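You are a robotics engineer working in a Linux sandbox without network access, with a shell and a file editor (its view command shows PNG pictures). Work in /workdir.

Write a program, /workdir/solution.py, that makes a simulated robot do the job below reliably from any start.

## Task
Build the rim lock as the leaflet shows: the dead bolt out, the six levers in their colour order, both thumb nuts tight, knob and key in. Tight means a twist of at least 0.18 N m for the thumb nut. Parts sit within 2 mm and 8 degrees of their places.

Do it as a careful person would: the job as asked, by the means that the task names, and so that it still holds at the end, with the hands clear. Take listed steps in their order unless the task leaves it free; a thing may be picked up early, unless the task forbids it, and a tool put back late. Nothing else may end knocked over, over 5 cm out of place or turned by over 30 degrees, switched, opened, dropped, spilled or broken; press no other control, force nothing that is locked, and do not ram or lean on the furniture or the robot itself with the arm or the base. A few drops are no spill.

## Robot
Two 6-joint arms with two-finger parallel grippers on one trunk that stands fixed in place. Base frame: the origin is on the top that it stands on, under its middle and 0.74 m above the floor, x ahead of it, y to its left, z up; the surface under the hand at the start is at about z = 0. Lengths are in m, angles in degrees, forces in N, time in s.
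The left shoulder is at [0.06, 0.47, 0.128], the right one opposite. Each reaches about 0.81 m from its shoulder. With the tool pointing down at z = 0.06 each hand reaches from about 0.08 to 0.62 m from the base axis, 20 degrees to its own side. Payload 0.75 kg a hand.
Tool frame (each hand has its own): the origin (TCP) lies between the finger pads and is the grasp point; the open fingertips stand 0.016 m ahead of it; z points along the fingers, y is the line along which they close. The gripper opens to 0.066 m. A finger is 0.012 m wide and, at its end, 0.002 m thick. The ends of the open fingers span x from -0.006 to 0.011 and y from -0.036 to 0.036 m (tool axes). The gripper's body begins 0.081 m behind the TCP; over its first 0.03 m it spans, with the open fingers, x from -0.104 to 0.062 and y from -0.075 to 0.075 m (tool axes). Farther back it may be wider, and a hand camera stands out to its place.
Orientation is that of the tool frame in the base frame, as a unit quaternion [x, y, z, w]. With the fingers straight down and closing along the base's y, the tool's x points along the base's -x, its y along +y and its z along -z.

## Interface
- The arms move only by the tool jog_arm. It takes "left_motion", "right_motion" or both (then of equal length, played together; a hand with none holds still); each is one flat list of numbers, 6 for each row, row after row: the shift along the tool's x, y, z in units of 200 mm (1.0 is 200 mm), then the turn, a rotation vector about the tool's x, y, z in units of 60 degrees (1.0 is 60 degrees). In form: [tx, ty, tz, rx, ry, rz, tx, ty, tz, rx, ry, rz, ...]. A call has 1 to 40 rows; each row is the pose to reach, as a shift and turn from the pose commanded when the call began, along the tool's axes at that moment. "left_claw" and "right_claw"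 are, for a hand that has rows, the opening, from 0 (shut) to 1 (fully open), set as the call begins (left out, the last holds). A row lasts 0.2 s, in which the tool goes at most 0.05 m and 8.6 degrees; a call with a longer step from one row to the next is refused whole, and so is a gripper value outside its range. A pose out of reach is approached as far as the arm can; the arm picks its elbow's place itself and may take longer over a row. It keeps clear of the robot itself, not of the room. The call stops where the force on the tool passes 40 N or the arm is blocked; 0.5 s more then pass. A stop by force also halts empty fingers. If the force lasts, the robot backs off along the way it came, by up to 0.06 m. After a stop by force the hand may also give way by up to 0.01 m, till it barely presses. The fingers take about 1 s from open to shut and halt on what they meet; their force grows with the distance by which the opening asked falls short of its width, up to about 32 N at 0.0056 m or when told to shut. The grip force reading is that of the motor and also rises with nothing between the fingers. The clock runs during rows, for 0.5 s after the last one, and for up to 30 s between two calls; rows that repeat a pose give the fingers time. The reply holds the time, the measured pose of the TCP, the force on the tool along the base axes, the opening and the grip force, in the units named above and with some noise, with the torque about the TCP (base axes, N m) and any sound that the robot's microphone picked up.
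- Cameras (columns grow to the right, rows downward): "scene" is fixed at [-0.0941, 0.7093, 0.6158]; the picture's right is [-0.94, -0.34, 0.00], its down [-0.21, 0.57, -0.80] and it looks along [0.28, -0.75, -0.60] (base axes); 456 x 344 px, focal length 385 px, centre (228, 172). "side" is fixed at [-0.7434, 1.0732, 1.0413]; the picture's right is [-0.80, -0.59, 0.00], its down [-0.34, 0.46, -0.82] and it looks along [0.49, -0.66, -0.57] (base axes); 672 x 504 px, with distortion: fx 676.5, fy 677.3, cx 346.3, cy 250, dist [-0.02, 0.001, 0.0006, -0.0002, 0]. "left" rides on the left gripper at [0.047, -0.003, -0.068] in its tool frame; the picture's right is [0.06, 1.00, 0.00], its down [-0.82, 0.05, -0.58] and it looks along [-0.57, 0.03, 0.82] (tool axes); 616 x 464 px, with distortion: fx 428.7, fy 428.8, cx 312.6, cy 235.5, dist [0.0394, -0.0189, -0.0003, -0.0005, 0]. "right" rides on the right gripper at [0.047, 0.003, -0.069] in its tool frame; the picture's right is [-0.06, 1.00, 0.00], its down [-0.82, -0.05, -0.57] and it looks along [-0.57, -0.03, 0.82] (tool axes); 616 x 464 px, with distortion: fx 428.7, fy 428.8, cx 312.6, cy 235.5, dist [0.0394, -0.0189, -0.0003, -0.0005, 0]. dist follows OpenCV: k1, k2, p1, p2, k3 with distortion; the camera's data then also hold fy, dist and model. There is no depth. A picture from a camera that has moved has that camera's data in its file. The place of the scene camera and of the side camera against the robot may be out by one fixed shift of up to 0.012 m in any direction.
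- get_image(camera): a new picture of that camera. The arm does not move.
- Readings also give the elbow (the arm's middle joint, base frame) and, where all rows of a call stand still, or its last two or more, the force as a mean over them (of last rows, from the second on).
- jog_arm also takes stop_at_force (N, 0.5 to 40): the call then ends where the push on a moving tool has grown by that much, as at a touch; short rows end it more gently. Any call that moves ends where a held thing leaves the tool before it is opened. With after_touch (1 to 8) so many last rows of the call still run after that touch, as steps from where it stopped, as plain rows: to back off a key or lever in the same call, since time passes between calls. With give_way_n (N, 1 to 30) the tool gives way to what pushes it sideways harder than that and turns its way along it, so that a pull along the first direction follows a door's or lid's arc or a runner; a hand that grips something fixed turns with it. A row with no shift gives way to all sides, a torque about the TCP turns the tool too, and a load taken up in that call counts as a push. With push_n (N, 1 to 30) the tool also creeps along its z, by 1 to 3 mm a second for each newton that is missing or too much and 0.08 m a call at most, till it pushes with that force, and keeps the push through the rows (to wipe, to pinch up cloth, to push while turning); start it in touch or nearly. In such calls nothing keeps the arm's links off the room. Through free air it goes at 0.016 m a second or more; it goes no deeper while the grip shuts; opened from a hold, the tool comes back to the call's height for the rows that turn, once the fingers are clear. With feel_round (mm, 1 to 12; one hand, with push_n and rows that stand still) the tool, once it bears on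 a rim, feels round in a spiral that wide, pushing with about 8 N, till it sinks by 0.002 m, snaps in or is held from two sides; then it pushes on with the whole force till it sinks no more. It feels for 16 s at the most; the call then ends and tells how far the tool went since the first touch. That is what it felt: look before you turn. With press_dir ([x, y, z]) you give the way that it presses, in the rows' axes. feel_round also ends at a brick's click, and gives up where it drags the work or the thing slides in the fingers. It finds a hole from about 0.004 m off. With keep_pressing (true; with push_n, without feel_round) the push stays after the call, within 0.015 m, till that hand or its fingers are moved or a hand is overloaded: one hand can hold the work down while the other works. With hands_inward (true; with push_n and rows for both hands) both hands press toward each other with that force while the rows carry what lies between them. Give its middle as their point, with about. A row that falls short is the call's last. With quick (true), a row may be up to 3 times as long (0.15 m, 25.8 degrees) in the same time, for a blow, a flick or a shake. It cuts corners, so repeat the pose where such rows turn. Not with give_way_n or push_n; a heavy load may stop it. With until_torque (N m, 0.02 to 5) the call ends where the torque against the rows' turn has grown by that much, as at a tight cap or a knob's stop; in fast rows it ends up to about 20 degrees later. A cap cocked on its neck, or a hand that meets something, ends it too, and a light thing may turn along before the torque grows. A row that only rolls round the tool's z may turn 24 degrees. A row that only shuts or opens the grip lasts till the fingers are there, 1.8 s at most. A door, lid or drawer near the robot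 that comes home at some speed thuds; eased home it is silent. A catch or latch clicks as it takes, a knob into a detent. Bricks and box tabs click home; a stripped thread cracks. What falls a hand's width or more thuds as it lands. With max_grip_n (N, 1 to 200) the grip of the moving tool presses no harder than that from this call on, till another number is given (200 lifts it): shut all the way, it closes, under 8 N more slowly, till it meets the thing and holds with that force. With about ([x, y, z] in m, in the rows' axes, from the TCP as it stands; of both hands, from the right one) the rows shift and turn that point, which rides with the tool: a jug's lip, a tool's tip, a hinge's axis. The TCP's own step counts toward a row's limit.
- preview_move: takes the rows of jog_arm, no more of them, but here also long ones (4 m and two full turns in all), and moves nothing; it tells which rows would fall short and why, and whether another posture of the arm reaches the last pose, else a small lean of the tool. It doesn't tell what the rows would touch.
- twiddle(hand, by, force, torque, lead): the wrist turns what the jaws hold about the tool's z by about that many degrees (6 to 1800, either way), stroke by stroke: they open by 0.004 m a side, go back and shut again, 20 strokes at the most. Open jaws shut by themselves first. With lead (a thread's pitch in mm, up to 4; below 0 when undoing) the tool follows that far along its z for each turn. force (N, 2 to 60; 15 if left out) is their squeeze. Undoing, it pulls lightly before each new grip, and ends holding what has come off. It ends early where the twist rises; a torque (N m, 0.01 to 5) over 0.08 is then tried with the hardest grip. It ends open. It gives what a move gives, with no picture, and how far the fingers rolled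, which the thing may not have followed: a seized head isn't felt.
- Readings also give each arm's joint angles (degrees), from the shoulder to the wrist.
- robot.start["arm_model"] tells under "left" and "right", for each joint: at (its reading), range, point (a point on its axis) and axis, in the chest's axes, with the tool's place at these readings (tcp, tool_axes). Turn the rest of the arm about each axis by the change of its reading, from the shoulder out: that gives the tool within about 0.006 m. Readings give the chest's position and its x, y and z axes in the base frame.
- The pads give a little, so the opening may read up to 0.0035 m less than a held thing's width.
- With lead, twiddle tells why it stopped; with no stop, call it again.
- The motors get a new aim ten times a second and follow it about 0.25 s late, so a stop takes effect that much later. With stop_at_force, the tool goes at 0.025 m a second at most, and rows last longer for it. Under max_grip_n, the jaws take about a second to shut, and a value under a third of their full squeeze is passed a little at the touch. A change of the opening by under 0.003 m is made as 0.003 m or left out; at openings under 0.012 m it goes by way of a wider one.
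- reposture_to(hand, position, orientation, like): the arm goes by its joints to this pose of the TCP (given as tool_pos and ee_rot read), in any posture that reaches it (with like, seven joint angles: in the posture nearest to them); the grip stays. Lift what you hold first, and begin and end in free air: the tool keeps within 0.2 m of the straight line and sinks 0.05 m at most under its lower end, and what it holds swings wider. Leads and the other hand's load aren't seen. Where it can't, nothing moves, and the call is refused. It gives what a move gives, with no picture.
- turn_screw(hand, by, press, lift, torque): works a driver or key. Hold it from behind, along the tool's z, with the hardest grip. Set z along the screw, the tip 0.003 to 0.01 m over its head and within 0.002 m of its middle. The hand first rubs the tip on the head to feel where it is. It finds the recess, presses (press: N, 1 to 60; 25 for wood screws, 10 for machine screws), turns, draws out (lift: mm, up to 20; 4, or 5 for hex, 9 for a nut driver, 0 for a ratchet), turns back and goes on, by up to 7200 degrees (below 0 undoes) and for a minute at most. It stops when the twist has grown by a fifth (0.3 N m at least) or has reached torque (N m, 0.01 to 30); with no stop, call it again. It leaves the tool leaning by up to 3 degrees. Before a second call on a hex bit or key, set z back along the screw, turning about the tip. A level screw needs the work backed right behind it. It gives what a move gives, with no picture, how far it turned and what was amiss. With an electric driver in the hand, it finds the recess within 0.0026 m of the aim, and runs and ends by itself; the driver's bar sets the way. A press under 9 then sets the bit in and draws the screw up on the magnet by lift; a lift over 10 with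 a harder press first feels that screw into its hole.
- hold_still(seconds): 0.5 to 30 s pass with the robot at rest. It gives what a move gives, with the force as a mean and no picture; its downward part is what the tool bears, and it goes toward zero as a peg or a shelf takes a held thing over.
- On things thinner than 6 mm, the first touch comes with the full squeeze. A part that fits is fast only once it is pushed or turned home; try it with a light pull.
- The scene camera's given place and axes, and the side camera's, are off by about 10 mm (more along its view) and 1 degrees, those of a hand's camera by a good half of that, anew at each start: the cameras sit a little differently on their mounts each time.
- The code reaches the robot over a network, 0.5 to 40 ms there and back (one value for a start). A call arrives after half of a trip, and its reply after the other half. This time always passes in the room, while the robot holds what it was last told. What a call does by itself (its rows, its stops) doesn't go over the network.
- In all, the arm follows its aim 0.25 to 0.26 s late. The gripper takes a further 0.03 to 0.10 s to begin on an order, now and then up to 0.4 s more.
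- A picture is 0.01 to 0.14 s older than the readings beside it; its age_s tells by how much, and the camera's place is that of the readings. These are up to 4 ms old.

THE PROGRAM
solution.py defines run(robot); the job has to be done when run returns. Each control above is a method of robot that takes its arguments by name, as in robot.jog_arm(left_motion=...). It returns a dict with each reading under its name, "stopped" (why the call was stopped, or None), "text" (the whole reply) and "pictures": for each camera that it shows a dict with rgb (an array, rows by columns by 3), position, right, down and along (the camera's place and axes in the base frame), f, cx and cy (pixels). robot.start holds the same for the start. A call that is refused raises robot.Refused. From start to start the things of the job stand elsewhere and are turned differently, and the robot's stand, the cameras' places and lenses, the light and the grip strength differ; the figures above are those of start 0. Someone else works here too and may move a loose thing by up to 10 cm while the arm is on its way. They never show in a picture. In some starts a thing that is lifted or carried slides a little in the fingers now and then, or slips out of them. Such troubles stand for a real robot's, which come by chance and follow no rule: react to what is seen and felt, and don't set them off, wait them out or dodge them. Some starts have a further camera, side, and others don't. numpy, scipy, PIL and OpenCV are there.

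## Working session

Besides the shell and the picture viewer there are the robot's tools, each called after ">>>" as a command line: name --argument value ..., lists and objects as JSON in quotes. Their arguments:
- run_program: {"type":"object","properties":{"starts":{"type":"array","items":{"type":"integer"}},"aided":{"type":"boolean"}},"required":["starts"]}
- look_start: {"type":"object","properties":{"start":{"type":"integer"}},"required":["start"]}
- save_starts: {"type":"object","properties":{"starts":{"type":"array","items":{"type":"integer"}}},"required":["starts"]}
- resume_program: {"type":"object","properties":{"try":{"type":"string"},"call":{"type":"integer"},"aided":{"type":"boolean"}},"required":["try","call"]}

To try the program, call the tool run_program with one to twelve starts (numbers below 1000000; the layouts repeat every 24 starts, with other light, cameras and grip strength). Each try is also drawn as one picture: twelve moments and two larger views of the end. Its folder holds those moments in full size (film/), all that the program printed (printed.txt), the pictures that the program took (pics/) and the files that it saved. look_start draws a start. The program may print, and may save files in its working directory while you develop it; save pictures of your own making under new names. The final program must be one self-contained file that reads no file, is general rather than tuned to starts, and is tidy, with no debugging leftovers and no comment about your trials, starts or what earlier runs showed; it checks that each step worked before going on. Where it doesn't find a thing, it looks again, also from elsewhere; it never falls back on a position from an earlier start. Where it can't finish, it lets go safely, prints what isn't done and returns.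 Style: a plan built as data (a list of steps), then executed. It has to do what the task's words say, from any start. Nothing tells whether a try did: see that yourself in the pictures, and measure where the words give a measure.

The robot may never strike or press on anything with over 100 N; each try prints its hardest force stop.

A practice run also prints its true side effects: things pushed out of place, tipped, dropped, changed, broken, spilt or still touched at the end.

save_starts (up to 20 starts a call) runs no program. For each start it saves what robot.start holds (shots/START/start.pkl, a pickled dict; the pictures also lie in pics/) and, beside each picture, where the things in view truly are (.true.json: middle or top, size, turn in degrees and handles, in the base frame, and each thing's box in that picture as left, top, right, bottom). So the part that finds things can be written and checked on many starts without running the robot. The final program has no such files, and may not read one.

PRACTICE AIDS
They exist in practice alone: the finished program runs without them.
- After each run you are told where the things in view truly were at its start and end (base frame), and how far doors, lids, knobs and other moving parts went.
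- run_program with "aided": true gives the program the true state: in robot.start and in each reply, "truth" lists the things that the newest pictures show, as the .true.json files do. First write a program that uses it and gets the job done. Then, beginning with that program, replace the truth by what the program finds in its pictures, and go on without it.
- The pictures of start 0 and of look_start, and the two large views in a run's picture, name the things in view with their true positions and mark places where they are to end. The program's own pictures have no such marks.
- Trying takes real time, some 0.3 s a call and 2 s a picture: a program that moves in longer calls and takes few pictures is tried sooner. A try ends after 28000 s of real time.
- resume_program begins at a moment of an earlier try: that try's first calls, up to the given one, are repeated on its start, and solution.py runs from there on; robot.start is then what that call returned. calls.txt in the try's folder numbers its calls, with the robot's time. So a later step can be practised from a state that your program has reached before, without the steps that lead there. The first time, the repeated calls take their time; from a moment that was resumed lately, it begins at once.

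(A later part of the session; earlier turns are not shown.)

```bash
cd /workdir && cat src/80_fitter.py src/90_plan.py src/95_run.py
```

```text
# ---------------------------------------------------------------- handling parts

ARM_DOUBT = spread(0.8, 0.8, 0.8, 0.25, 0.25, 0.25)  # of a calibrated camera's place
CASE_PLAY = spread(0.8, 0.8, 0, 0, 0, 0.4)
PADS = at(PAD_MIDDLE, 0, FINGER_TIP - 3)
SLIDES = spread(1, 0.3, 0.8, 1, 3, 1), spread(4, 0.5, 4, 4, 14, 4)  # of a part between the pads: usual, and after a slip
CLAMPED = spread(0.3, 0.3, 0.3, 1, 0.4, 1)  # the same for a part that is held by its faces
# What is tried where a part does not sink: lifting it so far, coming down shifted or tilted so, stirring or feeling so far.
Coax = collections.namedtuple("Coax", "lift offset stir feel", defaults=(0, np.eye(4), 0, 0))
FEELING = Coax(), Coax(), Coax(feel=3), Coax(2.5), Coax(2.5, feel=4), Coax(2.5, at(1.5, 0, 0)), Coax(2.5, at(-1.5, 0, 0), feel=4)
PECKING = (Coax(), Coax(), Coax(2.5), Coax(stir=1.5), Coax(2.5), Coax(2.5, at(0.8, 0, 0)), Coax(2.5, at(-0.8, 0, 0)),
           Coax(2.5, stir=2.2), Coax(2.5, at(1.5, 0, 0)), Coax(2.5, at(-1.5, 0, 0)), Coax(2.5, stir=2.8))
ROCKING = (Coax(), Coax(), Coax(stir=1.5), *[Coax(0, at(0, 0, 10) @ rz(way) @ rx(tilt) @ rz(-way) @ at(0, 0, -10), 1.5)
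                                             for tilt in (2.5, 4.5) for way in (0, 180, 90, 270)])


def note(*words):
    pass


class Handler:
    """Takes parts up and puts them down, looking before and after."""

    def __init__(self, rig, bench):
        self.rig, self.bench, self.snagged = rig, bench, False

    def in_sight(self, view, *without):
        """What may hide a thing in this view, the part in the hand included."""
        arm, blockers = view.arm, view.blockers(self.rig.standing(*without))
        if arm.held and arm.held not in without:
            blockers.append((arm.held.shape, inv(arm.camera) @ arm.in_hand, 1.5))
        return blockers

    def landmark(self):
        """What shows of the case, with its cover once that is on, and the things that this stands for."""
        case, cover = self.bench.case, self.bench.named("cover")[0]
        if cover.seat is not None:
            return Shape().add(case.shape).add(cover.shape), (case, cover)
        return case.shape, (case,)

    def set_by_case(self, view):
        """Sets the hand's place right by the case in a view; what is off in the level is partly put down to the case."""
        arm, case, (shape, things) = view.arm, self.bench.case, self.landmark()
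        place, _, fit = view.observe(shape, case.place, ARM_DOUBT + CASE_PLAY, self.in_sight(view, *things))
        note("case", fit.score, fit.count, to_step(inv(case.place) @ place))
        if fit.score < 0.3 or fit.count < 40:
            return False
        seen = to_step(inv(case.place) @ inv(view.fix) @ place)
        shift = level(case.place @ from_step(seen * (0.6, 0.6, 0, 0, 0, 0.5)) @ inv(case.place), 0)
        for thing in self.bench.lock():
            thing.place = shift @ thing.place
        arm.fix = view.fix = case.place @ inv(place) @ view.fix
        return True

    def look_at_part(self, view, part, doubt):
        """Refines the place of a part that lies somewhere; tells whether it showed there."""
        place, cov, fit = view.observe(part.shape, part.place, part.cov + doubt, self.in_sight(view, part))
        note(part.name, fit.score, fit.count, to_step(inv(part.place) @ place))
        if fit.score > part.kind.plain:
            part.place, part.cov = place, cov
        return fit.score > part.kind.plain

    def see_held(self, view, slide, moved=np.eye(4)):
        """Observes the part in the hand, as moved about the pads and with a doubt of how it slid."""
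        arm, axes = view.arm, carry(inv(view.arm.in_hand) @ PADS)
        guess = arm.hand @ PADS @ moved @ inv(PADS) @ arm.in_hand
        return view.observe(arm.held.shape, guess, arm.held.cov + axes @ slide @ axes.T, view.blockers([]))

    def believe_held(self, arm, place, cov, fit):
        note("in hand", fit.score, fit.count, to_step(inv(PADS) @ inv(arm.hand) @ place @ inv(arm.in_hand) @ PADS))
        if fit.score > 0.7 * arm.held.kind.plain:
            arm.in_hand, arm.held.cov = inv(arm.hand) @ place, cov

    def look_in_hand(self, view):
        """Finds how the part sits between the fingers."""
        def better(one, other, lead):
            return one if one[2].score > other[2].score + lead and one[2].evidence > other[2].evidence else other

        part = view.arm.held
        if part.grip.edgewise:
            return
        best = better(self.see_held(view, SLIDES[1]), self.see_held(view, SLIDES[0]), 0.06)
        if best[2].score < part.kind.plain + 0.1:
            for angle, depth in itertools.product((-40, -20, 0, 20, 40), (0, 5)):
                best = better(self.see_held(view, SLIDES[1], at(0, 0, depth) @ ry(angle)), best, 0.1)
        if part.kind.blind:
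            doubt, blockers = best[1] + spread(.3, .3, .3, .5, .5, 6), view.blockers([])
            best = max((view.observe(part.shape, best[0] @ spin, doubt, blockers) for spin in (np.eye(4), *part.kind.blind)),
                       key=lambda option: option[2].score)
        self.believe_held(view.arm, *best)

    def check_hold(self, arm):
        if arm.lost_hold:
            raise Snag(f"the {arm.held.name} slipped")

    def grasp(self, part, move):
        """Looks at a part from just above it and shuts the fingers on it."""
        arm, grip, short = move.arm, move.grip, move.take.short
        turned = inv(part.place) @ move.take.place
        part.tried.append((arm, move.take.place @ grip.place))
        arm.take_aim()
        self.rig.travel(arm, move.take.place @ grip.place @ at(0, 0, -HOVER), move.take.opening)
        if not self.look_at_part(self.rig.picture(arm), part, ARM_DOUBT):
            raise Snag(f"the {part.name} is not where it was")
        tips = at(PAD_MIDDLE, 0, FINGER_TIP)
        goal = raised(part.place, short) @ turned @ grip.place @ tips
        arm.glide(goal @ at(0, 0, -14) @ inv(tips))
        arm.settle(goal @ at(0, 0, -14), tips, (2, 1.3, 4, 2, 2, 2), goes=3)
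        arm.glide(goal @ at(0, 0, -2.5) @ inv(tips))
        if short:
            # a thin part is taken with the fingertips resting on what it lies on
            arm.settle(raised(goal, 1), tips, (1.3, 1.3, 1.5, 1.5, 2, 1.5), goes=4)
            for _ in range(2):
                arm.nudge(raised(goal, -short - 0.5), tips, (1, 1, 1, 1.5, 2, 1.5), free=False)
        else:
            arm.settle(goal, tips, (1.3, 1.5, 0.7, 1.5, 2, 1.5))
        note("before grip", arm.miss(goal, tips), short, arm.force)
        if np.linalg.norm(arm.miss(goal, tips)[:3]) > 4:
            raise Snag(f"the fingers did not get to the {part.name}")
        arm.work_fingers(0, relax=not short)
        note("after grip", arm.miss(goal, tips), arm.width)
        if not -4.5 < arm.width - grip.width < 2 or arm.width < 1.5:
            raise Snag(f"the fingers did not close on the {part.name} as they should")
        arm.held, arm.in_hand, arm.hold_width = part, inv(arm.hand) @ part.place @ turned, arm.width
        off = (inv(grip.place) @ inv(arm.in_hand))[1, 3]
        arm.in_hand, part.cov, part.grip = at(0, off, 0) @ arm.in_hand, spread(.3, .3, .3, .5, .5, .5), grip
        part.tried.pop()
        arm.doubt_sag(0.2)

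    def take(self, part, move):
        self.grasp(part, move)
        move.arm.lift(30, pace=0.2)
        self.check_hold(move.arm)
        if move.grip.edgewise:
            self.believe_held(move.arm, *self.see_held(self.rig.picture(move.arm), CLAMPED))

    def lower(self, arm, goal, tip, start, end, play, enough, coaxing=PECKING):
        """Feels a frame on the hand down onto a goal, from one height to another.

        Returns that frame as it had to be shifted or tilted on the way, or None if it did not get near enough.
        """
        height = lowest = -arm.miss(goal, tip)[2]
        stalls, allowed, as_hand = 0, (*play[:2], 0.5, 1, 1, play[2]), rz(heading(inv(tip)))
        while height > end + (enough if stalls else 0.7) and stalls < len(coaxing):
            coax, wary = coaxing[stalls], height > start - 4 or stalls
            led, target = tip @ as_hand @ coax.offset @ inv(as_hand), max(end - 0.5 - stalls, height - (3 if wary else 6))
            touch = max(target, min(height - 0.3, start)) if wary else target
            if coax.lift:
                arm.nudge(raised(goal, height + coax.lift), led, allowed, free=False)
            arm.nudge(raised(goal, touch), led, allowed, touch - target, free=False)
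            stuck = -arm.miss(goal, tip)[2] > lowest - 1.5
            if stuck and coax.stir:
                arm.stir(tip, coax.stir * np.array([1, 1, min(play[2], 2.5)]))
            if stuck and coax.feel:
                arm.feel(coax.feel)
            self.check_hold(arm)
            wanted, height = height - target, -arm.miss(goal, tip)[2]
            note("  lower", stalls, arm.miss(goal, tip), arm.force)
            stalls, tip = (0, led) if lowest - height > min(wanted, 3) / 2 else (stalls + 1, tip)
            lowest = min(lowest, height)
        return tip if height < end + enough else None

    def let_go(self, arm, opening, place):
        arm.work_fingers(opening)
        arm.held.place, arm.held = place, None
        arm.doubt_sag(0.2)

    def back_off(self, arm):
        arm.glide(arm.hand @ at(0, 0, -HOVER - 5))

    def held_grip(self, arm):
        return Grip(inv(arm.in_hand), round(arm.hold_width + 1), topple=arm.held.grip.topple)

    def set_down(self, arm):
        """Puts the part in the hand on a free spot of the table, as upright as it can."""
        part = arm.held
        self.look_in_hand(self.rig.picture(arm))
        grip = self.held_grip(arm)
        leave = Planner(self.rig, self.bench, part).put_aside(arm, grip)
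        if leave is None or not self.rig.way(arm, raised(leave.place, 20) @ grip.place):
            return self.leave_here(arm)
        note("set down", to_step(leave.place), lean(leave.place), leave.short, 180 - lean(leave.place @ grip.place))
        self.rig.travel(arm, raised(leave.place, 20) @ grip.place)
        self.check_hold(arm)
        goal = at(*leave.place[:3, 3])
        tip = arm.in_hand @ inv(leave.place) @ goal
        arm.glide(raised(goal, leave.short + 6) @ inv(tip))
        self.lower(arm, goal, tip, 6, leave.short - 1.5, (3, 3, 5), 4)
        self.let_go(arm, leave.opening + 4, leave.place)
        self.back_off(arm)

    def leave_here(self, arm):
        """Lowers the part in the hand to whatever is under it, and lets it go."""
        start, room, load = arm.hand, self.rig.room(arm), arm.bulk()
        depth = next(depth for depth in itertools.count(0, 2) if room.gap(load, raised(start, -depth - 2)) < 0)
        arm.glide(raised(start, -depth))
        self.let_go(arm, arm.width + 7, arm.hand @ arm.in_hand)
        arm.glide(start)

    def recover(self, arm):
        """Gets a hand clear after a snag, with nothing in it."""
        arm.take_aim()
        if arm.held and arm.lost_hold:
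            part, place = arm.held, arm.hand @ arm.in_hand
            point = apply(place, part.kind.middle)
            floor = CASE_STOREYS[1] if covers(self.bench.case, point) else self.bench.support(point)
            part.place, arm.held = raised(place, min(0, floor + 6 - point[2])), None
        if not arm.held and arm.width > 1 and arm.gripping:
            arm.work_fingers(arm.width + 7)
        if arm.hand[2, 3] < 100 and self.rig.things[0].shape.gap(arm.bulk(), raised(arm.hand, 35)) > 3:
            arm.lift(35)
        if arm.held:
            self.set_down(arm)
# ---------------------------------------------------------------- the plan

SEAT_LIMITS = np.array([1.7, 1.7, 2, 4.5, 4.5, 6])
# A part that another passes through, the height down to which that keeps to it, and what helps it on from there.
Gate = collections.namedtuple("Gate", "name height coaxing")


class FitStep:
    """A part goes down onto its seat, which is given in the axes of the thing that it sits on.

    entry: its height when it first meets something; lead: the point of it that is aimed; play: its room in x, y and heading;
    drop: how far it may fall into place; enough: how near it must get; through: its Gate;
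    slides: nothing holds it along x; pushed: a later step pushes it out along x; pitches: those of the grips that will do;
    beside: where it shows best, in x and y from its hole; wobble: how loosely it sits; coaxing: what helps it in.
    """
    action = staticmethod(Builder.fit)

    def __init__(self, name, on, seat, entry, lead=(0, 0, 0), play=(0.5, 0.5, 1.5), drop=3, enough=2.5, through=None,
                 slides=False, pushed=False, pitches=(-90, 90), screwed=False, beside=(0, 0), wobble=1, coaxing=PECKING):
        self.name, self.on, self.seat, self.entry, self.lead, self.play = name, on, seat, entry, lead, play
        self.drop, self.enough, self.through, self.slides = drop, enough, through, slides
        self.pitches, self.screwed, self.beside, self.coaxing = pitches, screwed, beside, coaxing
        most = SEAT_LIMITS * (wobble, wobble, 1, wobble, wobble, wobble)
        self.limits = -most - (3 * pushed, 0, 0, 0, 0, 0), most

    def allows(self, grip, slack=1):
        return self.pitches[0] - slack < grip.pitch < self.pitches[1] + slack and grip.slant < 60


class PushStep:
    """A bolt is pushed out to its seat, if need be, by the face at this x of its own."""
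    action = staticmethod(Builder.push_out)

    def __init__(self, name, face):
        self.name, self.face = name, face


LEVER_ORDER = "red", "white", "blue", "black", "green", "purple"
BOLT_OUT, LATCH_OUT = PushStep("dead bolt", 22.3), PushStep("latch", 9.1)
PLAN = [
    FitStep("dead bolt", "case", at(15.87, -6, FLOOR), 22.45, lead=(44, 0, 0), play=(0.6, 0.4, 0.7), slides=True, pushed=True),
    BOLT_OUT,
    *[FitStep(colour + " lever", "dead bolt", at(STUMP - 47.9, 0, 3 + 2.5 * k), 19.45 - 2.5 * k, lead=(47.9, 0, 0),
              play=(0.4, 0.8, 0.8)) for k, colour in enumerate(LEVER_ORDER)],
    FitStep("key bush", "case", at(*KEY_PIN, FLOOR), 18.4, play=(0.5, 0.5, 5), drop=9),
    FitStep("packing washer", "case", at(*PIVOT, FLOOR + 18), 4.5, play=(0.8, 0.8, 5), pitches=(-20, 20)),
    FitStep("latch", "case", at(30.4, 27.8, FLOOR), 22.45, lead=(30, 0, 0), play=(0.6, 0.4, 0.7), drop=10, slides=True, pushed=True),
    LATCH_OUT,
    FitStep("latch spring", "case", at(-31.3, 28, -10.4), 5.7, play=(0.6, 0.5, 2), slides=True, pitches=(-20, 20)),
    FitStep("follower", "case", at(*FOLLOWER_HOLE, FLOOR), 16.8, play=(0.4, 0.4, 2), drop=0, enough=1.6,
            through=Gate("latch", 4, PECKING)),
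    LATCH_OUT,
    BOLT_OUT,
    FitStep("cover", "case", at(0, 0, 0), 12, lead=(0, -33, 0), play=(0.5, 0.5, 0.4)),
    *[FitStep("thumb nut", "case", at(*stud, COVER_THICKNESS), 9.5, play=(0.5, 0.5, 5), enough=1.8, pitches=(0, 0), screwed=True,
              coaxing=FEELING) for stud in STUDS],
    FitStep("key", "case", at(*KEYHOLE, -13.4), 15.9, play=(0.4, 0.4, 1), enough=1.8, through=Gate("cover", 12, ROCKING),
            beside=(8, 0), wobble=1.6, coaxing=FEELING),
    FitStep("knob", "follower", at(0, 0, 3.2), 34.3, play=(0.4, 0.4, 3), pitches=(20, 60), wobble=1.8),
]
PART_NAMES = [step.name for step in PLAN if isinstance(step, FitStep)]




def run(robot):
    rig = Rig(robot)
    bench = Bench(rig, PART_NAMES)
    builder, left = Builder(rig, bench), list(PLAN)
    try:
        bench.survey()
        while left:
            builder.carry_out(left[0])
            left.pop(0)
        print("The lock is built.")
    except Exception as trouble:
        print(f"Stopped: {trouble}. Not done: {', '.join(step.name for step in left)}.")
        builder.snagged = True
    builder.withdraw()
```

```bash
cd /workdir && cat src/85_builder.py
```

```text
# ---------------------------------------------------------------- building the lock

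THREAD_START = 5.0  # how high a nut stands when it meets the thread
RUNNING_TWIST, TIGHT_TWIST, AMPLE_TWIST = 0.15, 0.20, 0.24  # N m beyond the wrist's friction


class Builder(Handler):
    """Carries out the steps of the plan."""

    def choose(self, part, good_enough):
        """The best Move to the seat and, unless that is cheap, the best one to a free spot; one of them is not None."""
        for daring in (0, 1.2, 3):
            planner = Planner(self.rig, self.bench, part, daring)
            move = planner.direct(part.place)
            aside = None if move and move.cost < good_enough else planner.roundabout()
            if move or aside:
                return move, aside
        raise Snag(f"there is no way to take the {part.name}")

    def fetch(self, part):
        """Takes a part with a grip that can also fit it; if there is no good one, first puts it down better."""
        for go in range(5):
            if go:
                self.bench.find(part)
            move, aside = self.choose(part, 12 + 8 * go)
            note("move", move and (move.arm.side, round(move.cost, 1), move.take.opening, move.take.short, move.leave.opening, move.leave.short, round(180 - lean(move.take.place @ move.grip.place)), round(180 - lean(move.leave.place @ move.grip.place))))
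            note("aside" if aside else "-", aside and (aside.arm.side, round(aside.cost, 1), aside.take.opening, aside.take.short, aside.leave.opening, aside.leave.short, round(180 - lean(aside.take.place @ aside.grip.place)), round(180 - lean(aside.leave.place @ aside.grip.place))))
            if move and not (aside and aside.cost < move.cost):
                self.take(part, move)
                return move.arm
            self.take(part, aside)
            self.set_down(aside.arm)
        raise Snag(f"the {part.name} does not come to lie well")

    def plan_leave(self, step, arm, before=None):
        """How the part, as it sits in the hand, can be left on its seat; else it is put down to be taken anew."""
        part, grip, seats = arm.held, self.held_grip(arm), arm.held.seats()
        if before:
            seats = [(apart(before.place, seat)[1] / 5, seat) for _, seat in seats]
        leave = Planner(self.rig, self.bench, part).leave(arm, grip, seats, step.drop + min(step.drop, 2.5))
        if leave is None or not step.allows(grip, 5):
            self.set_down(arm)
            raise Snag(f"the {part.name} sat badly in the fingers")
        return leave

    def peek(self, arm):
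        """Looks at the case past a part that hides it, from a little aside."""
        home, (shape, things), room = arm.hand, self.landmark(), self.rig.room(arm)
        blockers, options = [(arm.held.shape, inv(arm.camera) @ arm.in_hand, 1.5)], []
        view = self.rig.picture(arm)
        for spin in spins(45):
            hand = at(*apply(spin, (30, 0, 12))) @ home
            if posture_cost(arm, hand) is not None and room.gap(hand_bulk(round(arm.width)), hand) > 8:
                place = inv(hand @ arm.camera) @ self.bench.case.place
                options.append((len(view.visible(shape, place, blockers + view.blockers([]))[0]), hand))
        if options:
            arm.glide(max(options, key=lambda option: option[0])[1])
            self.set_by_case(self.rig.picture(arm))
            arm.glide(home)

    def sink(self, step, arm, tip, gate, goal, end):
        """Takes a frame on the hand down by way of a gate to a height over its goal; tells whether it got there."""
        arm.settle(raised(gate, step.entry + 3.5), tip, (0.9, 0.9, 2, 2, 2, 1.5 * step.play[2]), goes=5)
        note("over", arm.miss(goal, tip), end)
        led, coaxing = tip, step.coaxing if arm.held.grip.slant < 20 else PECKING
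        if step.through:
            led = self.lower(arm, gate, tip, step.entry, step.through.height, step.play, 1.2, coaxing)
            coaxing = step.through.coaxing
        if led is None or self.lower(arm, goal, led, step.entry, end, step.play, step.enough, coaxing) is None:
            return False
        if step.slides:
            arm.settle(raised(goal, end + 0.5), tip, (0.5, 1, 2, 3, 3, 3), goes=3, free=False)
            note("slid", arm.miss(goal, tip))
        return True

    def insert(self, step, arm):
        """Brings the part in the hand down onto its seat; returns how to leave it there."""
        base, case = arm.held.base, self.bench.case
        guide = self.bench.named(step.through.name)[0] if step.through else base
        leave, up = self.plan_leave(step, arm), at(*apply(rz(heading(case.place)), (*step.beside, step.entry + 10)))
        self.rig.travel(arm, up @ leave.place @ inv(arm.in_hand))
        for _ in range(6):
            self.check_hold(arm)
            view = self.rig.picture(arm)
            self.look_in_hand(view)
            if not self.set_by_case(view):
                self.peek(arm)
            elif guide is not case:
                self.look_at_part(view, guide, spread(.5, .4, .05, .05, .05, .4))
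            leave = self.plan_leave(step, arm, leave)
            if apart(arm.hand @ arm.in_hand, leave.place)[1] > 5:
                self.rig.travel(arm, up @ leave.place @ inv(arm.in_hand))
                continue
            goal = at(*apply(base.place @ step.seat, step.lead)) @ rz(heading(case.place))
            tip, end = arm.in_hand @ inv(leave.place) @ goal, THREAD_START if step.screwed else leave.short
            gate = level(guide.place @ inv(case.place @ guide.seat) @ goal, goal[2, 3]) if step.through else goal
            if self.sink(step, arm, tip, gate, goal, end):
                return leave
            arm.glide(raised(goal, step.entry + 6) @ inv(tip))
            arm.glide(up @ goal @ inv(tip))
        self.set_down(arm)
        raise Snag(f"the {step.name} does not go in")

    def grip_nut(self, arm, nut):
        """Turns the open hand back, centres its axis on the nut and shuts it; returns how far it may turn."""
        def centre(within):
            goal = pose(rz(heading(arm.hand)) @ rx(180), apply(nut.place, (0, 0, 4.5)))
            return arm.settle(goal, inv(from_step(arm.offsets[9:])) @ at(0, 0, FINGER_TIP), (within, within, 1.2 * within, 2, 2, 20), 4)

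        room, load = self.rig.room(arm, nut), hand_bulk(round(arm.width))
        angles = [a for a in range(-165, 166, 15) if room.gap(load, arm.fix @ arm.chain(np.r_[arm.q[:5], a])[-1]) < 1]
        first = max([a + 15 for a in angles if a < arm.q[5]], default=-165)
        last = min([a - 15 for a in angles if a > arm.q[5]], default=165)
        if not centre(2.5):
            raise Snag("the hand is not over the nut")
        arm.roll(first, 23)
        if not self.look_at_part(self.rig.picture(arm), nut, spread(.5, .5, .5, .1, .1, .1)):
            raise Snag("the nut does not show between the fingers")
        centre(1.1)
        note("centred", to_step(inv(self.bench.case.place) @ nut.place)[:3])
        arm.work_fingers(0)
        if arm.width < 23:
            raise Snag("the fingers did not close on the nut")
        return last

    def screw(self, arm, nut):
        """Runs a nut down its stud in strokes of the wrist, slowly near the end, and tightens it; the fingers end open."""
        arm.roll(min(arm.aim[5] + 90, 165), 5, until_torque=RUNNING_TWIST)
        friction, opening = [], 34
        self.let_go(arm, opening, arm.hand @ arm.in_hand)
        nut.cov = spread(.5, .5, .5, .5, .5, .5)
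        for _ in range(14):
            last = self.grip_nut(arm, nut)
            arm.roll(arm.aim[5] + 3, 1.5)
            friction.append(arm.twist)
            stride = 21 if self.off_seat(nut, nut.step.seat)[2] > 2.2 else 5
            free = arm.twist < AMPLE_TWIST and arm.roll(last, stride, until_torque=RUNNING_TWIST)
            note("stroke", len(friction), free, friction[-1], arm.twist, arm.width, arm.q[5], arm.force)
            tight = not free and self.tighten(arm, min(np.median(friction), 0.1))
            arm.work_fingers(opening)
            if tight:
                return
            nut.place = raised(nut.place, -0.7 * free)
        raise Snag("the nut does not come tight")

    def tighten(self, arm, friction):
        """Turns on by a few degrees at most, as the fingers then slide; tells whether the wrist bears the twist wanted."""
        twists = []
        while len(twists) < 3 or len(twists) < 6 and np.mean(twists[-3:]) < AMPLE_TWIST:
            arm.roll(arm.aim[5] + (1 if twists else 3), 3.1)
            note("  tighten", arm.q[5], arm.aim[5] - arm.q[5], arm.twist, arm.width)
            twists.append(arm.twist - friction)
        return np.mean(twists[-3:]) > TIGHT_TWIST

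    def off_seat(self, part, seat):
        """The step from a seat in the case's axes to the part's place, about the part's middle."""
        middle = at(*part.kind.middle)
        return to_step(inv(self.bench.case.place @ seat @ middle) @ part.place @ middle)

    def see_seat(self, part, seat, view):
        """How far a view shows the part off a seat; None if it does not show there."""
        self.set_by_case(view)
        part.place, part.cov = self.bench.case.place @ seat, spread(1.2, 1, 0.7, 2, 2, 2)
        if not self.look_at_part(view, part, 0):
            return None
        if part.kind.stacked and self.bench.likeness([view], part.kind, part.place) < 0.25:
            return None
        miss, middle = self.off_seat(part, seat), at(*part.kind.middle)
        note("seated", miss, self.bench.likeness([view], part.kind, part.place))
        turned = rz(miss[5] * (len(part.kind.twins) == 1))
        part.place = self.bench.case.place @ seat @ middle @ at(*miss[:2], 0) @ turned @ inv(middle)
        return miss

    def look_at_seat(self, part, seat, earlier=()):
        point = apply(self.bench.case.place @ seat, part.kind.patch).mean(axis=0)
        return self.rig.look(point, 140 + part.kind.size / 2, unlike=earlier)

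    def seated(self, step, part, views=()):
        """Whether the part is on its seat, by the views given or by one more; if so, it belongs to the lock from now on."""
        seat, views = part.base.seat @ step.seat, list(views)
        for k in range(len(views) + 1):
            view = views[k] if k < len(views) else self.look_at_seat(part, seat, views)
            miss = view and self.see_seat(part, seat, view)
            if miss is not None and np.all(step.limits[0] < miss) and np.all(miss < step.limits[1]):
                part.seat = seat
                return True
        return False

    def on_thread(self, step, nut):
        miss = self.off_seat(nut, step.seat)
        return np.linalg.norm(miss[:2]) < 3 and miss[2] < THREAD_START + 2.5 and lean(nut.place) < 12

    def fit(self, step):
        """Takes a part, brings it to its seat and checks that it sits there."""
        part = min((part for part in self.bench.named(step.name) if part.seat is None), key=lambda part: part.place is None)
        part.step, part.base = step, self.bench.named(step.on)[0]
        if not part.sure:
            last, seat = part.place, part.base.seat @ step.seat
            near = last is not None and np.linalg.norm(self.off_seat(part, seat)[:2]) < 6
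            if near and not step.screwed and self.seated(step, part):
                return
            part.place = last
            self.bench.find(part)
        part.sure = False
        if step.screwed and self.on_thread(step, part):
            part.place = level(part.place, part.place[2, 3])
            move = Planner(self.rig, self.bench, part).direct(part.place)
            if move is None:
                raise Lost("the nut on its stud is out of reach")
            arm = move.arm
            self.grasp(part, move)
        else:
            arm = self.fetch(part)
            leave = self.insert(step, arm)
        if step.screwed:
            self.screw(arm, part)
        else:
            self.let_go(arm, leave.opening, leave.place)
        self.back_off(arm)
        if not self.seated(step, part, [self.rig.picture(arm)]):
            raise Snag(f"the {part.name} does not sit right")

    def push_out(self, step):
        """Where a bolt has come to lie too far in, the shut fingertips push it out by a face of its head."""
        part, views, tips = self.bench.named(step.name)[0], [], at(PAD_MIDDLE, 0, FINGER_TIP)
        for _ in range(6):
            views += filter(None, [self.look_at_seat(part, part.seat, views[-1:])])
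            miss = self.see_seat(part, part.seat, views[-1]) if views else None
            if miss is None:
                continue
            if miss[0] > -1:
                return
            start = at(step.face - 7, 0, 12)
            options = [(posture_cost(arm, part.place @ start @ spin @ DOWN @ inv(tips)), arm, start @ spin @ DOWN)
                       for arm in self.rig.arms for spin in (rz(90), rz(-90))]
            _, arm, start = min((option for option in options if option[0] is not None), key=lambda option: option[0])
            arm.take_aim()
            self.rig.travel(arm, raised(part.place @ start @ inv(tips), 25), 0)
            arm.work_fingers(0)
            self.set_by_case(self.rig.picture(arm))
            arm.settle(raised(part.place @ start, 14), tips, (1.5, 1, 3, 2, 2, 2), goes=3)
            arm.glide(part.place @ start @ inv(tips))
            arm.settle(part.place @ start, tips, (1.5, 1.5, 1, 2, 2, 2), goes=3)
            touch = part.shape.gap(hand_bulk(0), start @ inv(tips))
            goal = part.place @ at(touch - miss[0], 0, 0) @ start
            for _ in range(5):
                left = (inv(part.place) @ (goal - arm.hand @ tips)[:, 3])[0]
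                note("push", left, arm.miss(goal, tips), arm.force)
                if left < 0.3:
                    break
                arm.nudge(goal, tips, (1.5, 0.4, 1, 2, 2, 2), free=False)
            arm.glide(raised(part.place @ start @ inv(tips), 30))
        raise Lost(f"the {part.name} does not come out far enough")

    def carry_out(self, step):
        for arm in self.rig.arms:
            arm.caution = CAUTION
        for _ in range(8):
            try:
                for arm in self.rig.arms if self.snagged else ():
                    self.recover(arm)
                self.snagged = False
                return step.action(self, step)
            except Snag as snag:
                print(f"{step.name}: {snag}")
                note("SNAG", snag)
                self.snagged = True
        raise Lost(f"the {step.name} could not be fitted")

    def withdraw(self):
        """Leaves both hands empty and clear of the work, as far as they can be."""
        for arm, _ in itertools.product(self.rig.arms, range(2)):
            try:
                if self.snagged:
                    self.recover(arm)
                self.rig.park(arm)
            except (Snag, Lost) as trouble:
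                print(f"The {arm.side} hand could not withdraw: {trouble}")
                self.snagged = True
```

```bash
cd /workdir && cat src/70_bench.py; cat dev/x_run.py dev/rec.py
```

```text
# ---------------------------------------------------------------- the bench

SURVEY = [((170, 20), 90, -12, 310), ((170, 0), 0, 5, 290), ((170, 0), 190, 0, 300), ((340, 130), 150, -10, 320),
          ((370, 380), 120, -20, 330), ((260, 330), 160, -20, 330), ((220, 230), 80, -15, 320),
          ((40, 150), 30, -20, 330), ((70, 290), -20, -22, 330)]  # left hand: aim, azimuth, pitch, distance
CASE_VIEWS = [(90, 10, 220), (150, 0, 230), (130, -25, 200), (60, -20, 190), (30, -10, 230), (-30, 0, 250)]
TABLE_GRID = [(x, y * (-1) ** k, 0) for k, x in enumerate((10, 150, 290, 420)) for y in range(-450, 451, 150)]
HOMES = {"dead bolt": at(-35.1, -56, 8), "latch": at(-34.2, 0, 8), "key": at(-5.2, 62, 0),
         "packing washer": at(61.8, 62, 8), "latch spring": at(71, -56, 4.5)}
AT_HOME = spread(1.5, 1.5, 0.5, 0.4, 0.4, 2)
CASE_STOREYS = 12, 24, 37  # heights at which a stray part may lie in or on the case
Match = collections.namedtuple("Match", "kind place cov merit evidence")


def level(place, height):
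    return at(*place[:2, 3], height) @ rz(heading(place))


def covers(thing, point):
    """Whether a point is over a level thing."""
    return np.all(np.abs(apply(inv(thing.place), point)[:2]) < thing.shape.hull[:, :2].max(axis=0))


class Bench:
    """Finds out where things are, and keeps the arms calibrated against those that are fixed."""

    def __init__(self, rig, names):
        self.rig, self.sightings, self.grey, self.duds = rig, [], {}, []
        table = kinds()
        self.parts = [Part(name, table[name]) for name in names]
        self.case, self.easel = Thing("case", jig_shape().add(case_shape())), Thing("leaflet", leaflet_shape())
        self.jig, self.case.seat = Thing("jig", jig_shape()), np.eye(4)
        self.boards = [Thing("parts board", parts_board_shape()), Thing("lever board", board_shape(218.7, 178.9)),
                       Thing("cover block", board_shape(150, 110)), Thing("peg strip", strip_shape())]
        self.holders = [Thing("holders", shape) for shape in holder_shapes()]
        rig.things += [self.case, self.jig, self.easel, *self.boards, *self.parts, *self.holders]

    def named(self, name):
        return [thing for thing in (self.case, *self.parts) if thing.name.endswith(name)]

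    def lock(self):
        """The case and what has been fitted to it."""
        return [thing for thing in self.rig.things if thing.seat is not None]

    def survey(self):
        rig = self.rig
        for arm in rig.arms:
            rig.find_camera(arm, View(rig.robot.start["pictures"][arm.side], arm))
            arm.take_aim()
        views = self.find_fixtures()
        rig.cruise = CRUISE + 25
        for arm in rig.arms[::-1]:
            side = np.sign(SHOULDER[arm.side][1])
            for azimuth, pitch, distance in CASE_VIEWS:
                view = rig.look(self.case.place[:3, 3] - [0, 0, 12], distance, [arm], [azimuth * side], [pitch])
                if view:
                    self.sight(view, self.case, self.case.shape, spread(3, 3, 3, 1, 1, 1))
                    views.append(view)
        self.jig.place, self.case.shape = self.case.place, case_shape()
        for holder, board in zip(self.holders, self.boards):
            holder.place = board.place
        self.house(views)
        self.search([part for part in self.parts if part.place is None], views)
        rig.cruise = CRUISE

    def sweep_room(self, shift=(0, 0)):
        views = []
        for arm in self.rig.arms:
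            side = np.sign(SHOULDER[arm.side][1])
            views += [self.rig.look((x + shift[0], y * side + shift[1], 0), distance, [arm], [azimuth * side], [pitch])
                      for (x, y), azimuth, pitch, distance in SURVEY]
        return [view for view in views if view]

    def find_fixtures(self):
        """Looks round, from other places if need be, for the case and the boards; returns the views."""
        for shift in ((0, 0), (35, -40), (-25, 40)):
            views = self.sweep_room(shift)
            for view in views:
                self.rig.find_camera(view.arm, view)
            try:
                self.find_case(views)
                self.find_boards(views)
                return views
            except Snag as snag:
                print(f"survey: {snag}")
                self.sightings, self.grey = [], {}
                for thing in (self.case, *self.boards):
                    thing.place = None
                for arm in self.rig.arms:
                    arm.offsets = np.zeros(15)
        raise Lost("the case and the boards were not found")

    def take_in(self, view, thing, fit, weight=1.0):
        in_hand = view.arm.camera @ fit.place
        self.sightings.append((view.arm, view.q, thing, in_hand, weight * with_slack(fit.info, in_hand)))
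        calibrate(self.rig.arms, list({sighting[2]: 0 for sighting in self.sightings}), self.sightings)

    def sight(self, view, thing, shape, cov, weight=1.0):
        blockers = view.blockers(self.rig.standing(thing, *self.parts))
        if view.shows(shape, thing.place, blockers) > 0.3:
            fit = view.locate(shape, thing.place, cov, blockers)
            if fit.score > 0.45:
                self.take_in(view, thing, fit, weight)

    def find_case(self, views):
        shape = self.case.shape
        for view in views:
            if view.arm in self.grey:
                self.sight(view, self.case, shape, spread(8, 8, 8, 3, 3, 3))
                continue
            middle = view.ground(view.centre - [0, 70], CASE_HEIGHT)
            fit = view.hunt(shape, [at(*middle) @ spin for spin in spins(6)], 100, 2.5, spread(10, 10, 10, 4, 4, 4),
                            self.rig.standing(self.case))
            if fit.score > 0.45 and view.share(shape, fit) > 0.5:
                self.grey[view.arm] = view.tint(apply(view.camera @ fit.place @ at(0, 0, FLOOR),
                                                      np.c_[rectangle(-40, 40, -25, 25), np.zeros(4)]))
                if self.case.place is None:
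                    self.case.place = level(view.camera @ fit.place, CASE_HEIGHT)
                self.take_in(view, self.case, fit)
        if len(self.grey) < 2:
            raise Snag("the case was not seen by both hands")

    def find_board(self, chart, views, board, homes):
        """Finds a board by its outline, and tells which way round it lies by the parts that it carries."""
        load, places = Shape(), []
        for part, home in homes:
            load.add(part.shape, home)
        laden = Shape().add(board.shape).add(load)
        for _, place in chart.sweep(board.shape, [at(*chart.centre) @ spin for spin in spins(3)], 400, keep=1):
            if len(places) < 4 and all(np.linalg.norm((place - other)[:2, 3]) > 15 for other in places):
                places += [place, place @ rz(180)]

        def merit(place):
            near = [(view, view.blockers(self.rig.standing(*self.parts))) for view in views]
            fits = [view.fit(laden, inv(view.camera) @ place, spread(3, 3, 2, .5, .5, 2), blockers, 9)
                    for view, blockers in near if view.shows(board.shape, place, blockers) > 0.3]
            return sum(fit.score * fit.count for fit in fits) / (1 + sum(fit.count for fit in fits))
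        place = max(places, key=merit)
        if merit(place) < 0.3:
            raise Snag(f"the {board.name} was not found")
        board.place = place
        for view in views:
            # a board's edges are blunt, and say less than the parts on it
            self.sight(view, board, board.shape, spread(3, 3, 1, .3, .3, 1.5), weight=0.01)
            if homes:
                self.sight(view, board, load, spread(3, 3, 2, .5, .5, 1.5), weight=0.5)

    def find_boards(self, views):
        """The boards, and the leaflet, which faces the case."""
        chart = Chart(views, (180, 0, BOARD_HEIGHT), 520, 3, self.rig.standing(), bold=3)
        for board, homes in self.homes(self.named("lever")):
            self.find_board(chart, views, board, homes)
        behind = level(self.case.place @ at(0, 250, 0), 0)
        chart = Chart(views, behind[:3, 3], 400, 3, self.rig.standing(), bold=3)
        self.easel.place = chart.sweep(leaflet_shape(10), [behind @ rz(a) for a in np.arange(-30, 30, 1.5)], 160)[0][1]

    def homes(self, levers):
        return zip(self.boards, [[(self.named(name)[0], home) for name, home in HOMES.items()],
                                 list(zip(levers, LEVER_HOMES)), [(self.named("cover")[0], at(0, 0, 10))], []])

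    def house(self, views):
        """Puts down the parts that have a home as lying there; each is looked at again before it is taken."""
        for board, homes in self.homes(self.by_colour(views, self.named("lever"))):
            for part, home in homes:
                part.place, part.cov, part.sure = board.place @ home, AT_HOME, True

    def tint(self, views, kind, place):
        """The colour of a part's patch against that of the case, in each view that shows it."""
        patch = apply(place, kind.patch)
        return [view.tint(patch) - self.grey[view.arm] for view in views
                if view.clear(apply(inv(view.camera), patch), view.blockers([])).mean() > 0.7]

    def by_colour(self, views, levers):
        """The levers in the order of their homes."""
        tints = np.array([np.mean(self.tint(views, levers[0].kind, self.boards[1].place @ home) or [np.zeros(3)], axis=0)
                          for home in LEVER_HOMES])
        return min(itertools.permutations(levers),
                   key=lambda order: np.sum((tints - [lever.kind.tint for lever in order]) ** 2))

    def likeness(self, views, kind, place):
        """How well the colour at a place fits a kind, from 0 to 1."""
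        misses = [(tint - kind.tint) / (0.15, 0.3, 0.9) for tint in self.tint(views, kind, place)]
        return max([1 / (1 + 0.1 * (miss @ miss) ** 2) for miss in misses], default=0.5)

    def support(self, point):
        """The height of the table or the board under a point."""
        return BOARD_HEIGHT * any(covers(board, point) for board in self.boards)

    def bed(self, part):
        """Lets a part that seems to float or to be sunk a little rest on what is under it, level if it nearly is."""
        place, middle = part.place, at(*part.kind.middle)
        hull = apply(place, part.shape.hull)
        floor = self.support(hull.mean(axis=0))
        floor = min(0, floor, 1.7 * floor, key=lambda height: abs(hull[:, 2].min() - height))
        if abs(hull[:, 2].min() - floor) < 3.5:
            if min(lean(place), 180 - lean(place)) < min(7, 250 / part.kind.size):
                place = at(*(place @ middle)[:3, 3]) @ rz(heading(place)) @ rx(180 * (lean(place) > 90)) @ inv(middle)
                part.cov = carry(middle) @ spread(1, 1, 0.5, 0.3, 0.3, 2) @ carry(middle).T
            place = raised(place, floor - apply(place, part.shape.hull)[:, 2].min())
        if part.kind.round:
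            spin = rz(np.degrees(np.arctan2(place[2, 1], place[2, 0])))
            place, part.cov = place @ spin, carry(inv(spin)) @ part.cov @ carry(inv(spin)).T
        part.place = place

    def guesses(self, view, pixel, kind, rest, known):
        """The best fits of a kind that lies in a given way at a spot in a view, for each height that it may lie at."""
        turns = [turned @ at(*-kind.middle) for turned in rest.turns(kind.size)]
        heights = [-apply(turned, kind.shape.hull)[:, 2].min() for turned in turns]
        floors = [1.2 * self.support(view.ground(pixel, heights[0] + BOARD_HEIGHT))]
        floors += [z for z in CASE_STOREYS if covers(self.jig, view.ground(pixel, heights[0] + z))]
        for floor in floors:
            places = [at(*view.ground(pixel, floor + height)) @ turned for turned, height in zip(turns, heights)]
            distance = np.linalg.norm(apply(places[0], kind.middle) - view.camera[:3, 3])
            yield view.hunt(kind.shape, places, 6 + 0.45 * kind.size, max(1.3 * distance / view.focal[0], kind.size / 70),
                            spread(3, 3, 3, 6, 6, 6), known, tries=2)

    def afloat(self, kind, place, known):
        """How far a part at this place would be from resting on anything, or inside the robot's stand."""
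        hull = apply(place, kind.shape.hull)
        low = hull[hull[:, 2].argmin()]
        gaps = [abs(low[2] - height) for height in (0, self.support(low), self.support(hull.mean(axis=0)))]
        if low[2] > self.support(low) + 3:
            gaps += [max(0, thing.shape.gap(kind.shape, inv(thing.place) @ place)) for thing in known]
        return max(min(gaps), -known[0].shape.gap(kind.shape, place) - 2)

    def confirm(self, views, kind, place, rest, known):
        """Refines a guess in all views that show it."""
        axes = carry(at(*kind.middle)) @ carry(pose(inv(place), (0, 0, 0)))
        cov = axes @ spread(5, 5, 5, *[10 if rest.leaning else 3] * 2, 10) @ axes.T
        sights = [(view, view.blockers(known)) for view in views]
        sights = [(view, blockers) for view, blockers in sights if view.shows(kind.shape, place, blockers) > 0.5]
        for _ in range(2):
            rows, cov = [(0.2, 0.3, 0)], cov + spread(1, 1, 1, 1, 1, 3)
            for view, blockers in sights:
                *belief, fit = view.observe(kind.shape, place, cov + spread(.4, .4, .4, .2, .2, .2), blockers)
                rows.append(((330 / np.linalg.norm(fit.place[:3, 3])) ** 3, fit.score, fit.evidence))
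                if fit.score > 0.35:
                    place, cov = belief
        weights, scores, evidence = np.array(rows).T
        likely = self.likeness(views, kind, place) / (1 + (self.afloat(kind, place, known) / (12 if rest.leaning else 8)) ** 2)
        merit = likely * (weights @ scores) / weights.sum()
        return Match(kind, place, cov, merit, likely * (weights @ evidence) * (0.8 if rest.leaning else 1))

    def identify(self, views, view, pixel, kind, known):
        """The best match for a kind at a spot in one of the views, or None; it leans only if nothing else fits well."""
        found = []
        for leans in (False, True):
            for rest in (rest for rest in kind.rests if rest.leaning == leans):
                for fit in self.guesses(view, pixel, kind, rest, known):
                    likeness = self.likeness([view], kind, view.camera @ fit.place)
                    found.append((fit.evidence * likeness, fit.score * likeness, view.camera @ fit.place, rest))
            if not 0.15 < max(merit for _, merit, _, _ in found) < 0.75:
                break
        found = sorted([guess for guess in found if guess[1] > 0.2], key=lambda guess: -guess[0])
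        views = sorted(views, key=lambda other: other is not view)
        matches = [self.confirm(views, kind, place, rest, known)
                   for evidence, _, place, rest in found[:6] if evidence > 0.6 * found[0][0]]
        return max(matches, key=lambda match: match.evidence, default=None)

    def search(self, parts, views, hint=None):
        """Finds these parts among the spots that nothing known explains; those that are not found lose their places."""
        known = self.rig.standing(*parts)
        matches = [self.confirm(views, part.kind, part.place, Rest(), known) for part in parts if part.place is not None]
        supports = self.boards + self.holders + ([] if hint is None else [self.jig] + self.lock())
        spots = [(*spot, view) for view in views for spot in view.spots(known, supports)]
        if hint is not None:
            spots = [(strength / (60 + np.linalg.norm(view.ground(pixel, hint[2]) - hint)), pixel, view)
                     for strength, pixel, view in spots]
            spots += [(np.inf, view.project(apply(inv(view.camera), hint)), view) for view in views]
        for _, pixel, view in sorted(spots, key=lambda spot: -spot[0])[:30 if hint is None else 12]:
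            sure = [part for part, match in self.assign(parts, matches).items() if match.merit > part.kind.plain + 0.1]
            if view.clear(apply(inv(view.camera), view.ground(pixel[None])), view.blockers(sure, 8)[1:])[0]:
                kinds_left = {part.kind: 0 for part in parts if part not in sure}
                matches += filter(None, [self.identify(views, view, pixel, kind, known + sure) for kind in kinds_left])
        return self.assign(parts, matches)

    def assign(self, parts, matches):
        """Gives the parts the best matches that overlap neither each other nor a part of the same kind."""
        placed = {}
        for part in parts:
            part.place = None
        for match in sorted(matches, key=lambda match: -match.merit):
            wanted = [part for part in parts if part.kind is match.kind and part.place is None]
            rivals = [part for part in self.parts if part in placed or part.kind is match.kind and part.place is not None]
            free = all(part.shape.gap(match.kind.shape, inv(part.place) @ match.place) > -3 for part in rivals)
            point = apply(match.place, match.kind.middle)
            dud = any(kind is match.kind and np.linalg.norm(point - spot) < 12 for kind, spot in self.duds)
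            if match.merit > 0.3 and wanted and free and not dud and np.all(np.abs(point[:2] - (150, 0)) < (400, 540)):
                wanted[0].place, wanted[0].cov, placed[wanted[0]] = match.place, match.cov, match
        return placed

    def inspect(self, part):
        """Looks at a part from close by and from two sides; tells whether it is there."""
        point, views = apply(part.place, part.kind.middle), []
        for _ in range(3):
            views += filter(None, [self.rig.look(point, 130 + part.kind.size, unlike=views)])
            match = len(views) > 1 and self.search([part], views, point).get(part)
            note("inspect", part.name, len(views), match and match.merit, match and to_step(part.place))
            if match and match.merit > part.kind.plain:
                self.bed(part)
                return True
            if match:
                point = apply(part.place, part.kind.middle)
        part.place = None
        return False

    def ever_wider(self, hints):
        """Views of the likely points, then of the room, then of all the table; each lot with its point."""
        for hint in hints:
            views = []
            for _ in range(3):
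                views += filter(None, [self.rig.look(hint, 250, unlike=views)])
            yield views, hint
        yield self.sweep_room((20, 20)), None
        yield list(filter(None, [self.rig.look(point, 250) for point in TABLE_GRID])), None

    def find(self, part):
        """Finds a part where it was last seen, else round about there, else on the case, else anywhere."""
        hints, self.duds = [] if part.place is None else [apply(part.place, part.kind.middle)], []
        if hints and self.inspect(part):
            return
        for views, hint in self.ever_wider(hints + [self.case.place[:3, 3] - (0, 0, 10)]):
            for _ in range(3):
                self.search([other for other in self.parts if other.place is None], views, hint)
                if part.place is None:
                    break
                point = apply(part.place, part.kind.middle)
                if self.inspect(part):
                    return
                self.duds.append((part.kind, point))
        raise Lost(f"the {part.name} was not found")
import os,traceback
TN={'latch':'latch bolt'};SKIP=();CALLS=[0];PLAIN=set();TEXTS=open("texts.txt","w",buffering=1)
class Counted:
    def __init__(s,r): s._r=r;s.start=r.start;s.Refused=r.Refused;s.last=r.start
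    def __getattr__(s,n):
        f=getattr(s._r,n)
        def g(**k):
            CALLS[0]+=1;r=f(**k);s.last=r
            t=' | '.join(l for l in r.get('text','').split('\n') if l.strip() and not l.startswith(('left_','right_','chest','time_s','left joints allow','right joints allow')))
            TEXTS.write(f'{CALLS[0]} {n} {r.get("text")}\n')
            if n!='get_image' and (t not in PLAIN or r.get('stopped')): log('   call',CALLS[0],n,r.get('stopped'),t[:400]);PLAIN.add(t)
            return r
        return g
def note(*w): log(f'[{CALLS[0]} p{len(SHOTS)-1}]',*[round(float(x),2) if isinstance(x,(float,np.floating)) else x for x in w])
def state(rig,bench):
    idx={t:i for i,t in enumerate(rig.things)}
    return dict(calls=CALLS[0],cruise=rig.cruise,things=[(t.place,getattr(t,'cov',None),getattr(t,'sure',None),t.seat) for t in rig.things],
      arms=[{k:(idx.get(v) if k=='held' else v.copy() if isinstance(v,np.ndarray) else v) for k,v in a.__dict__.items() if k!='rig'} for a in rig.arms],
      grey=[bench.grey.get(a) for a in rig.arms],sightings=[(rig.arms.index(a),q,idx[t],h,i) for a,q,t,h,i in bench.sightings])
def restore(rig,bench,S):
    bench.case.shape=case_shape();CALLS[0]=S['calls'];rig.cruise=S['cruise']
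    for t,(p,c,home,f) in zip(rig.things,S['things']):
        t.place=p
        if home is not None: t.cov,t.sure=c,home
        if isinstance(f,np.ndarray): t.seat=f
        elif f: t.seat=inv(S['things'][1][0])@p
    for h,b in zip(bench.holders,bench.boards): h.place=b.place
    for a,d,g in zip(rig.arms,S['arms'],S['grey']):
        a.__dict__.update(d);a.held=None if d['held'] is None else rig.things[d['held']];bench.grey[a]=g
    bench.sightings=[(rig.arms[a],q,rig.things[t],h,i) for a,q,t,h,i in S['sightings']]
def _picture(self,arm):
    r=self.robot.get_image(camera=arm.side);shot=r['pictures'][arm.side];v=View(shot,arm);v.number=len(SHOTS)
    SHOTS.append(dict(shot,rgb=None,side=arm.side,q=arm.q.copy(),width=arm.width,truth=r.get('truth'),Y=arm.camera,cam=v.camera,call=CALLS[0],held=arm.held and (arm.held.name,arm.in_hand),places=[(t.name,t.place) for t in self.things]))
    return v
Rig.picture=_picture
def quick_nuts():
    def screw(self,arm,nut):
        arm.roll(min(arm.aim[5]+40,165),12);self.let_go(arm,34,arm.hand@arm.in_hand)
    Builder.screw=screw;old=Builder.seated
    def seated(self,step,part,views=()):
        if step.screwed and views: part.seat=raised(step.seat,5);return True
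        return old(self,step,part,views)
    Builder.seated=seated
INJECT={};NOW=[None];RNG=np.random.default_rng();GAVE=[];_travel=Rig.travel
def _slippy(self,arm,goal,opening=None):
    if NOW[0] is None or not arm.held: return _travel(self,arm,goal,opening)
    NOW[0]=None;self.park(self.other(arm));arm.fix=np.eye(4);path=self.way(arm,goal)
    i=int(np.argmax(np.abs(np.diff(path,axis=0)).max(1)));f=min(1,RNG.uniform(0,1.15));tilt=RNG.uniform(-12,12,2)
    H=arm.chain(path[i]+f*(path[i+1]-path[i]))[-1];q=arm.joints_for(raised(H,8)@rx(tilt[0])@ry(tilt[1]))
    arm.follow(path[:i+1]+[q if arm.room_at(q)>5 else arm.joints_for(H)]);note('INJECT',f,tilt,arm.hand[:3,3])
    arm.work_fingers(arm.width+6);arm.work_fingers(0);raise Snag('INJECT')
Rig.travel=_slippy
def run(robot):
    robot=Counted(robot);rig=Rig(robot);bench=Bench(rig,PART_NAMES);b=Builder(rig,bench);first=0
    try:
        if RESUME:
            first=RESUME[1];restore(rig,bench,pickle.load(open(f'/workdir/runs/{RESUME[0]}/state{first}.pkl','rb')))
        else:
            bench.survey()
            for t in rig.things[1:]: log(t.name,None if t.place is None else to_step(t.place))
        for k,step in list(enumerate(PLAN))[first:LAST]:
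            if k in SKIP: continue
            pickle.dump(state(rig,bench),open(f'state{k}.pkl','wb'))
            log(f'==== step {k} {step.name} call {CALLS[0]} cpu {time.process_time():.0f} real {time.time()-T0:.0f}')
            NOW[0]=k if RNG.random()<INJECT.get(k,0) else None
            try: b.carry_out(step)
            except Exception:
                log(traceback.format_exc());note('SNAG','GAVE UP');b.snagged=True;GAVE.append(k)
                if len(GAVE)>1: break
            for t in robot.last.get('truth') or []:
                if TN.get(step.name,step.name.replace(' lever','-marked lever')) in t['name']: log('  truth',t['name'],t['centre'],t['yaw'],t['tilt'])
        k=min(LAST,len(PLAN));pickle.dump(state(rig,bench),open(f'state{k}.pkl','wb'));log('==== step',k,'call',CALLS[0])
    except Exception:
        log(traceback.format_exc());b.snagged=True
    finally:
        dump(rig);b.withdraw();log('cpu',time.process_time(),'real',time.time()-T0)
# ---- dev recorder
import pickle,time
LOGF=open('log.txt','w',buffering=1)
np.set_printoptions(precision=2,suppress=True,linewidth=220)
def log(*a): print(*a,file=LOGF)
SHOTS=[];T0=time.time()
def _picture(self,arm):
    r=self.robot.get_image(camera=arm.side);shot=r['pictures'][arm.side];v=View(shot,arm);v.number=len(SHOTS)
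    SHOTS.append(dict(shot,side=arm.side,q=arm.q.copy(),width=arm.width,truth=r.get('truth'),other=self.other(arm).q.copy(),Y=arm.camera,fix=arm.fix,offsets=arm.offsets.copy()))
    return v
Rig.picture=_picture
def dump(rig,**more):
    pickle.dump(dict(pics=SHOTS,arms={a.side:dict(offsets=a.offsets,camera=a.camera,camera_cov=a.camera_cov) for a in rig.arms},**more),open('pics.pkl','wb'))
```

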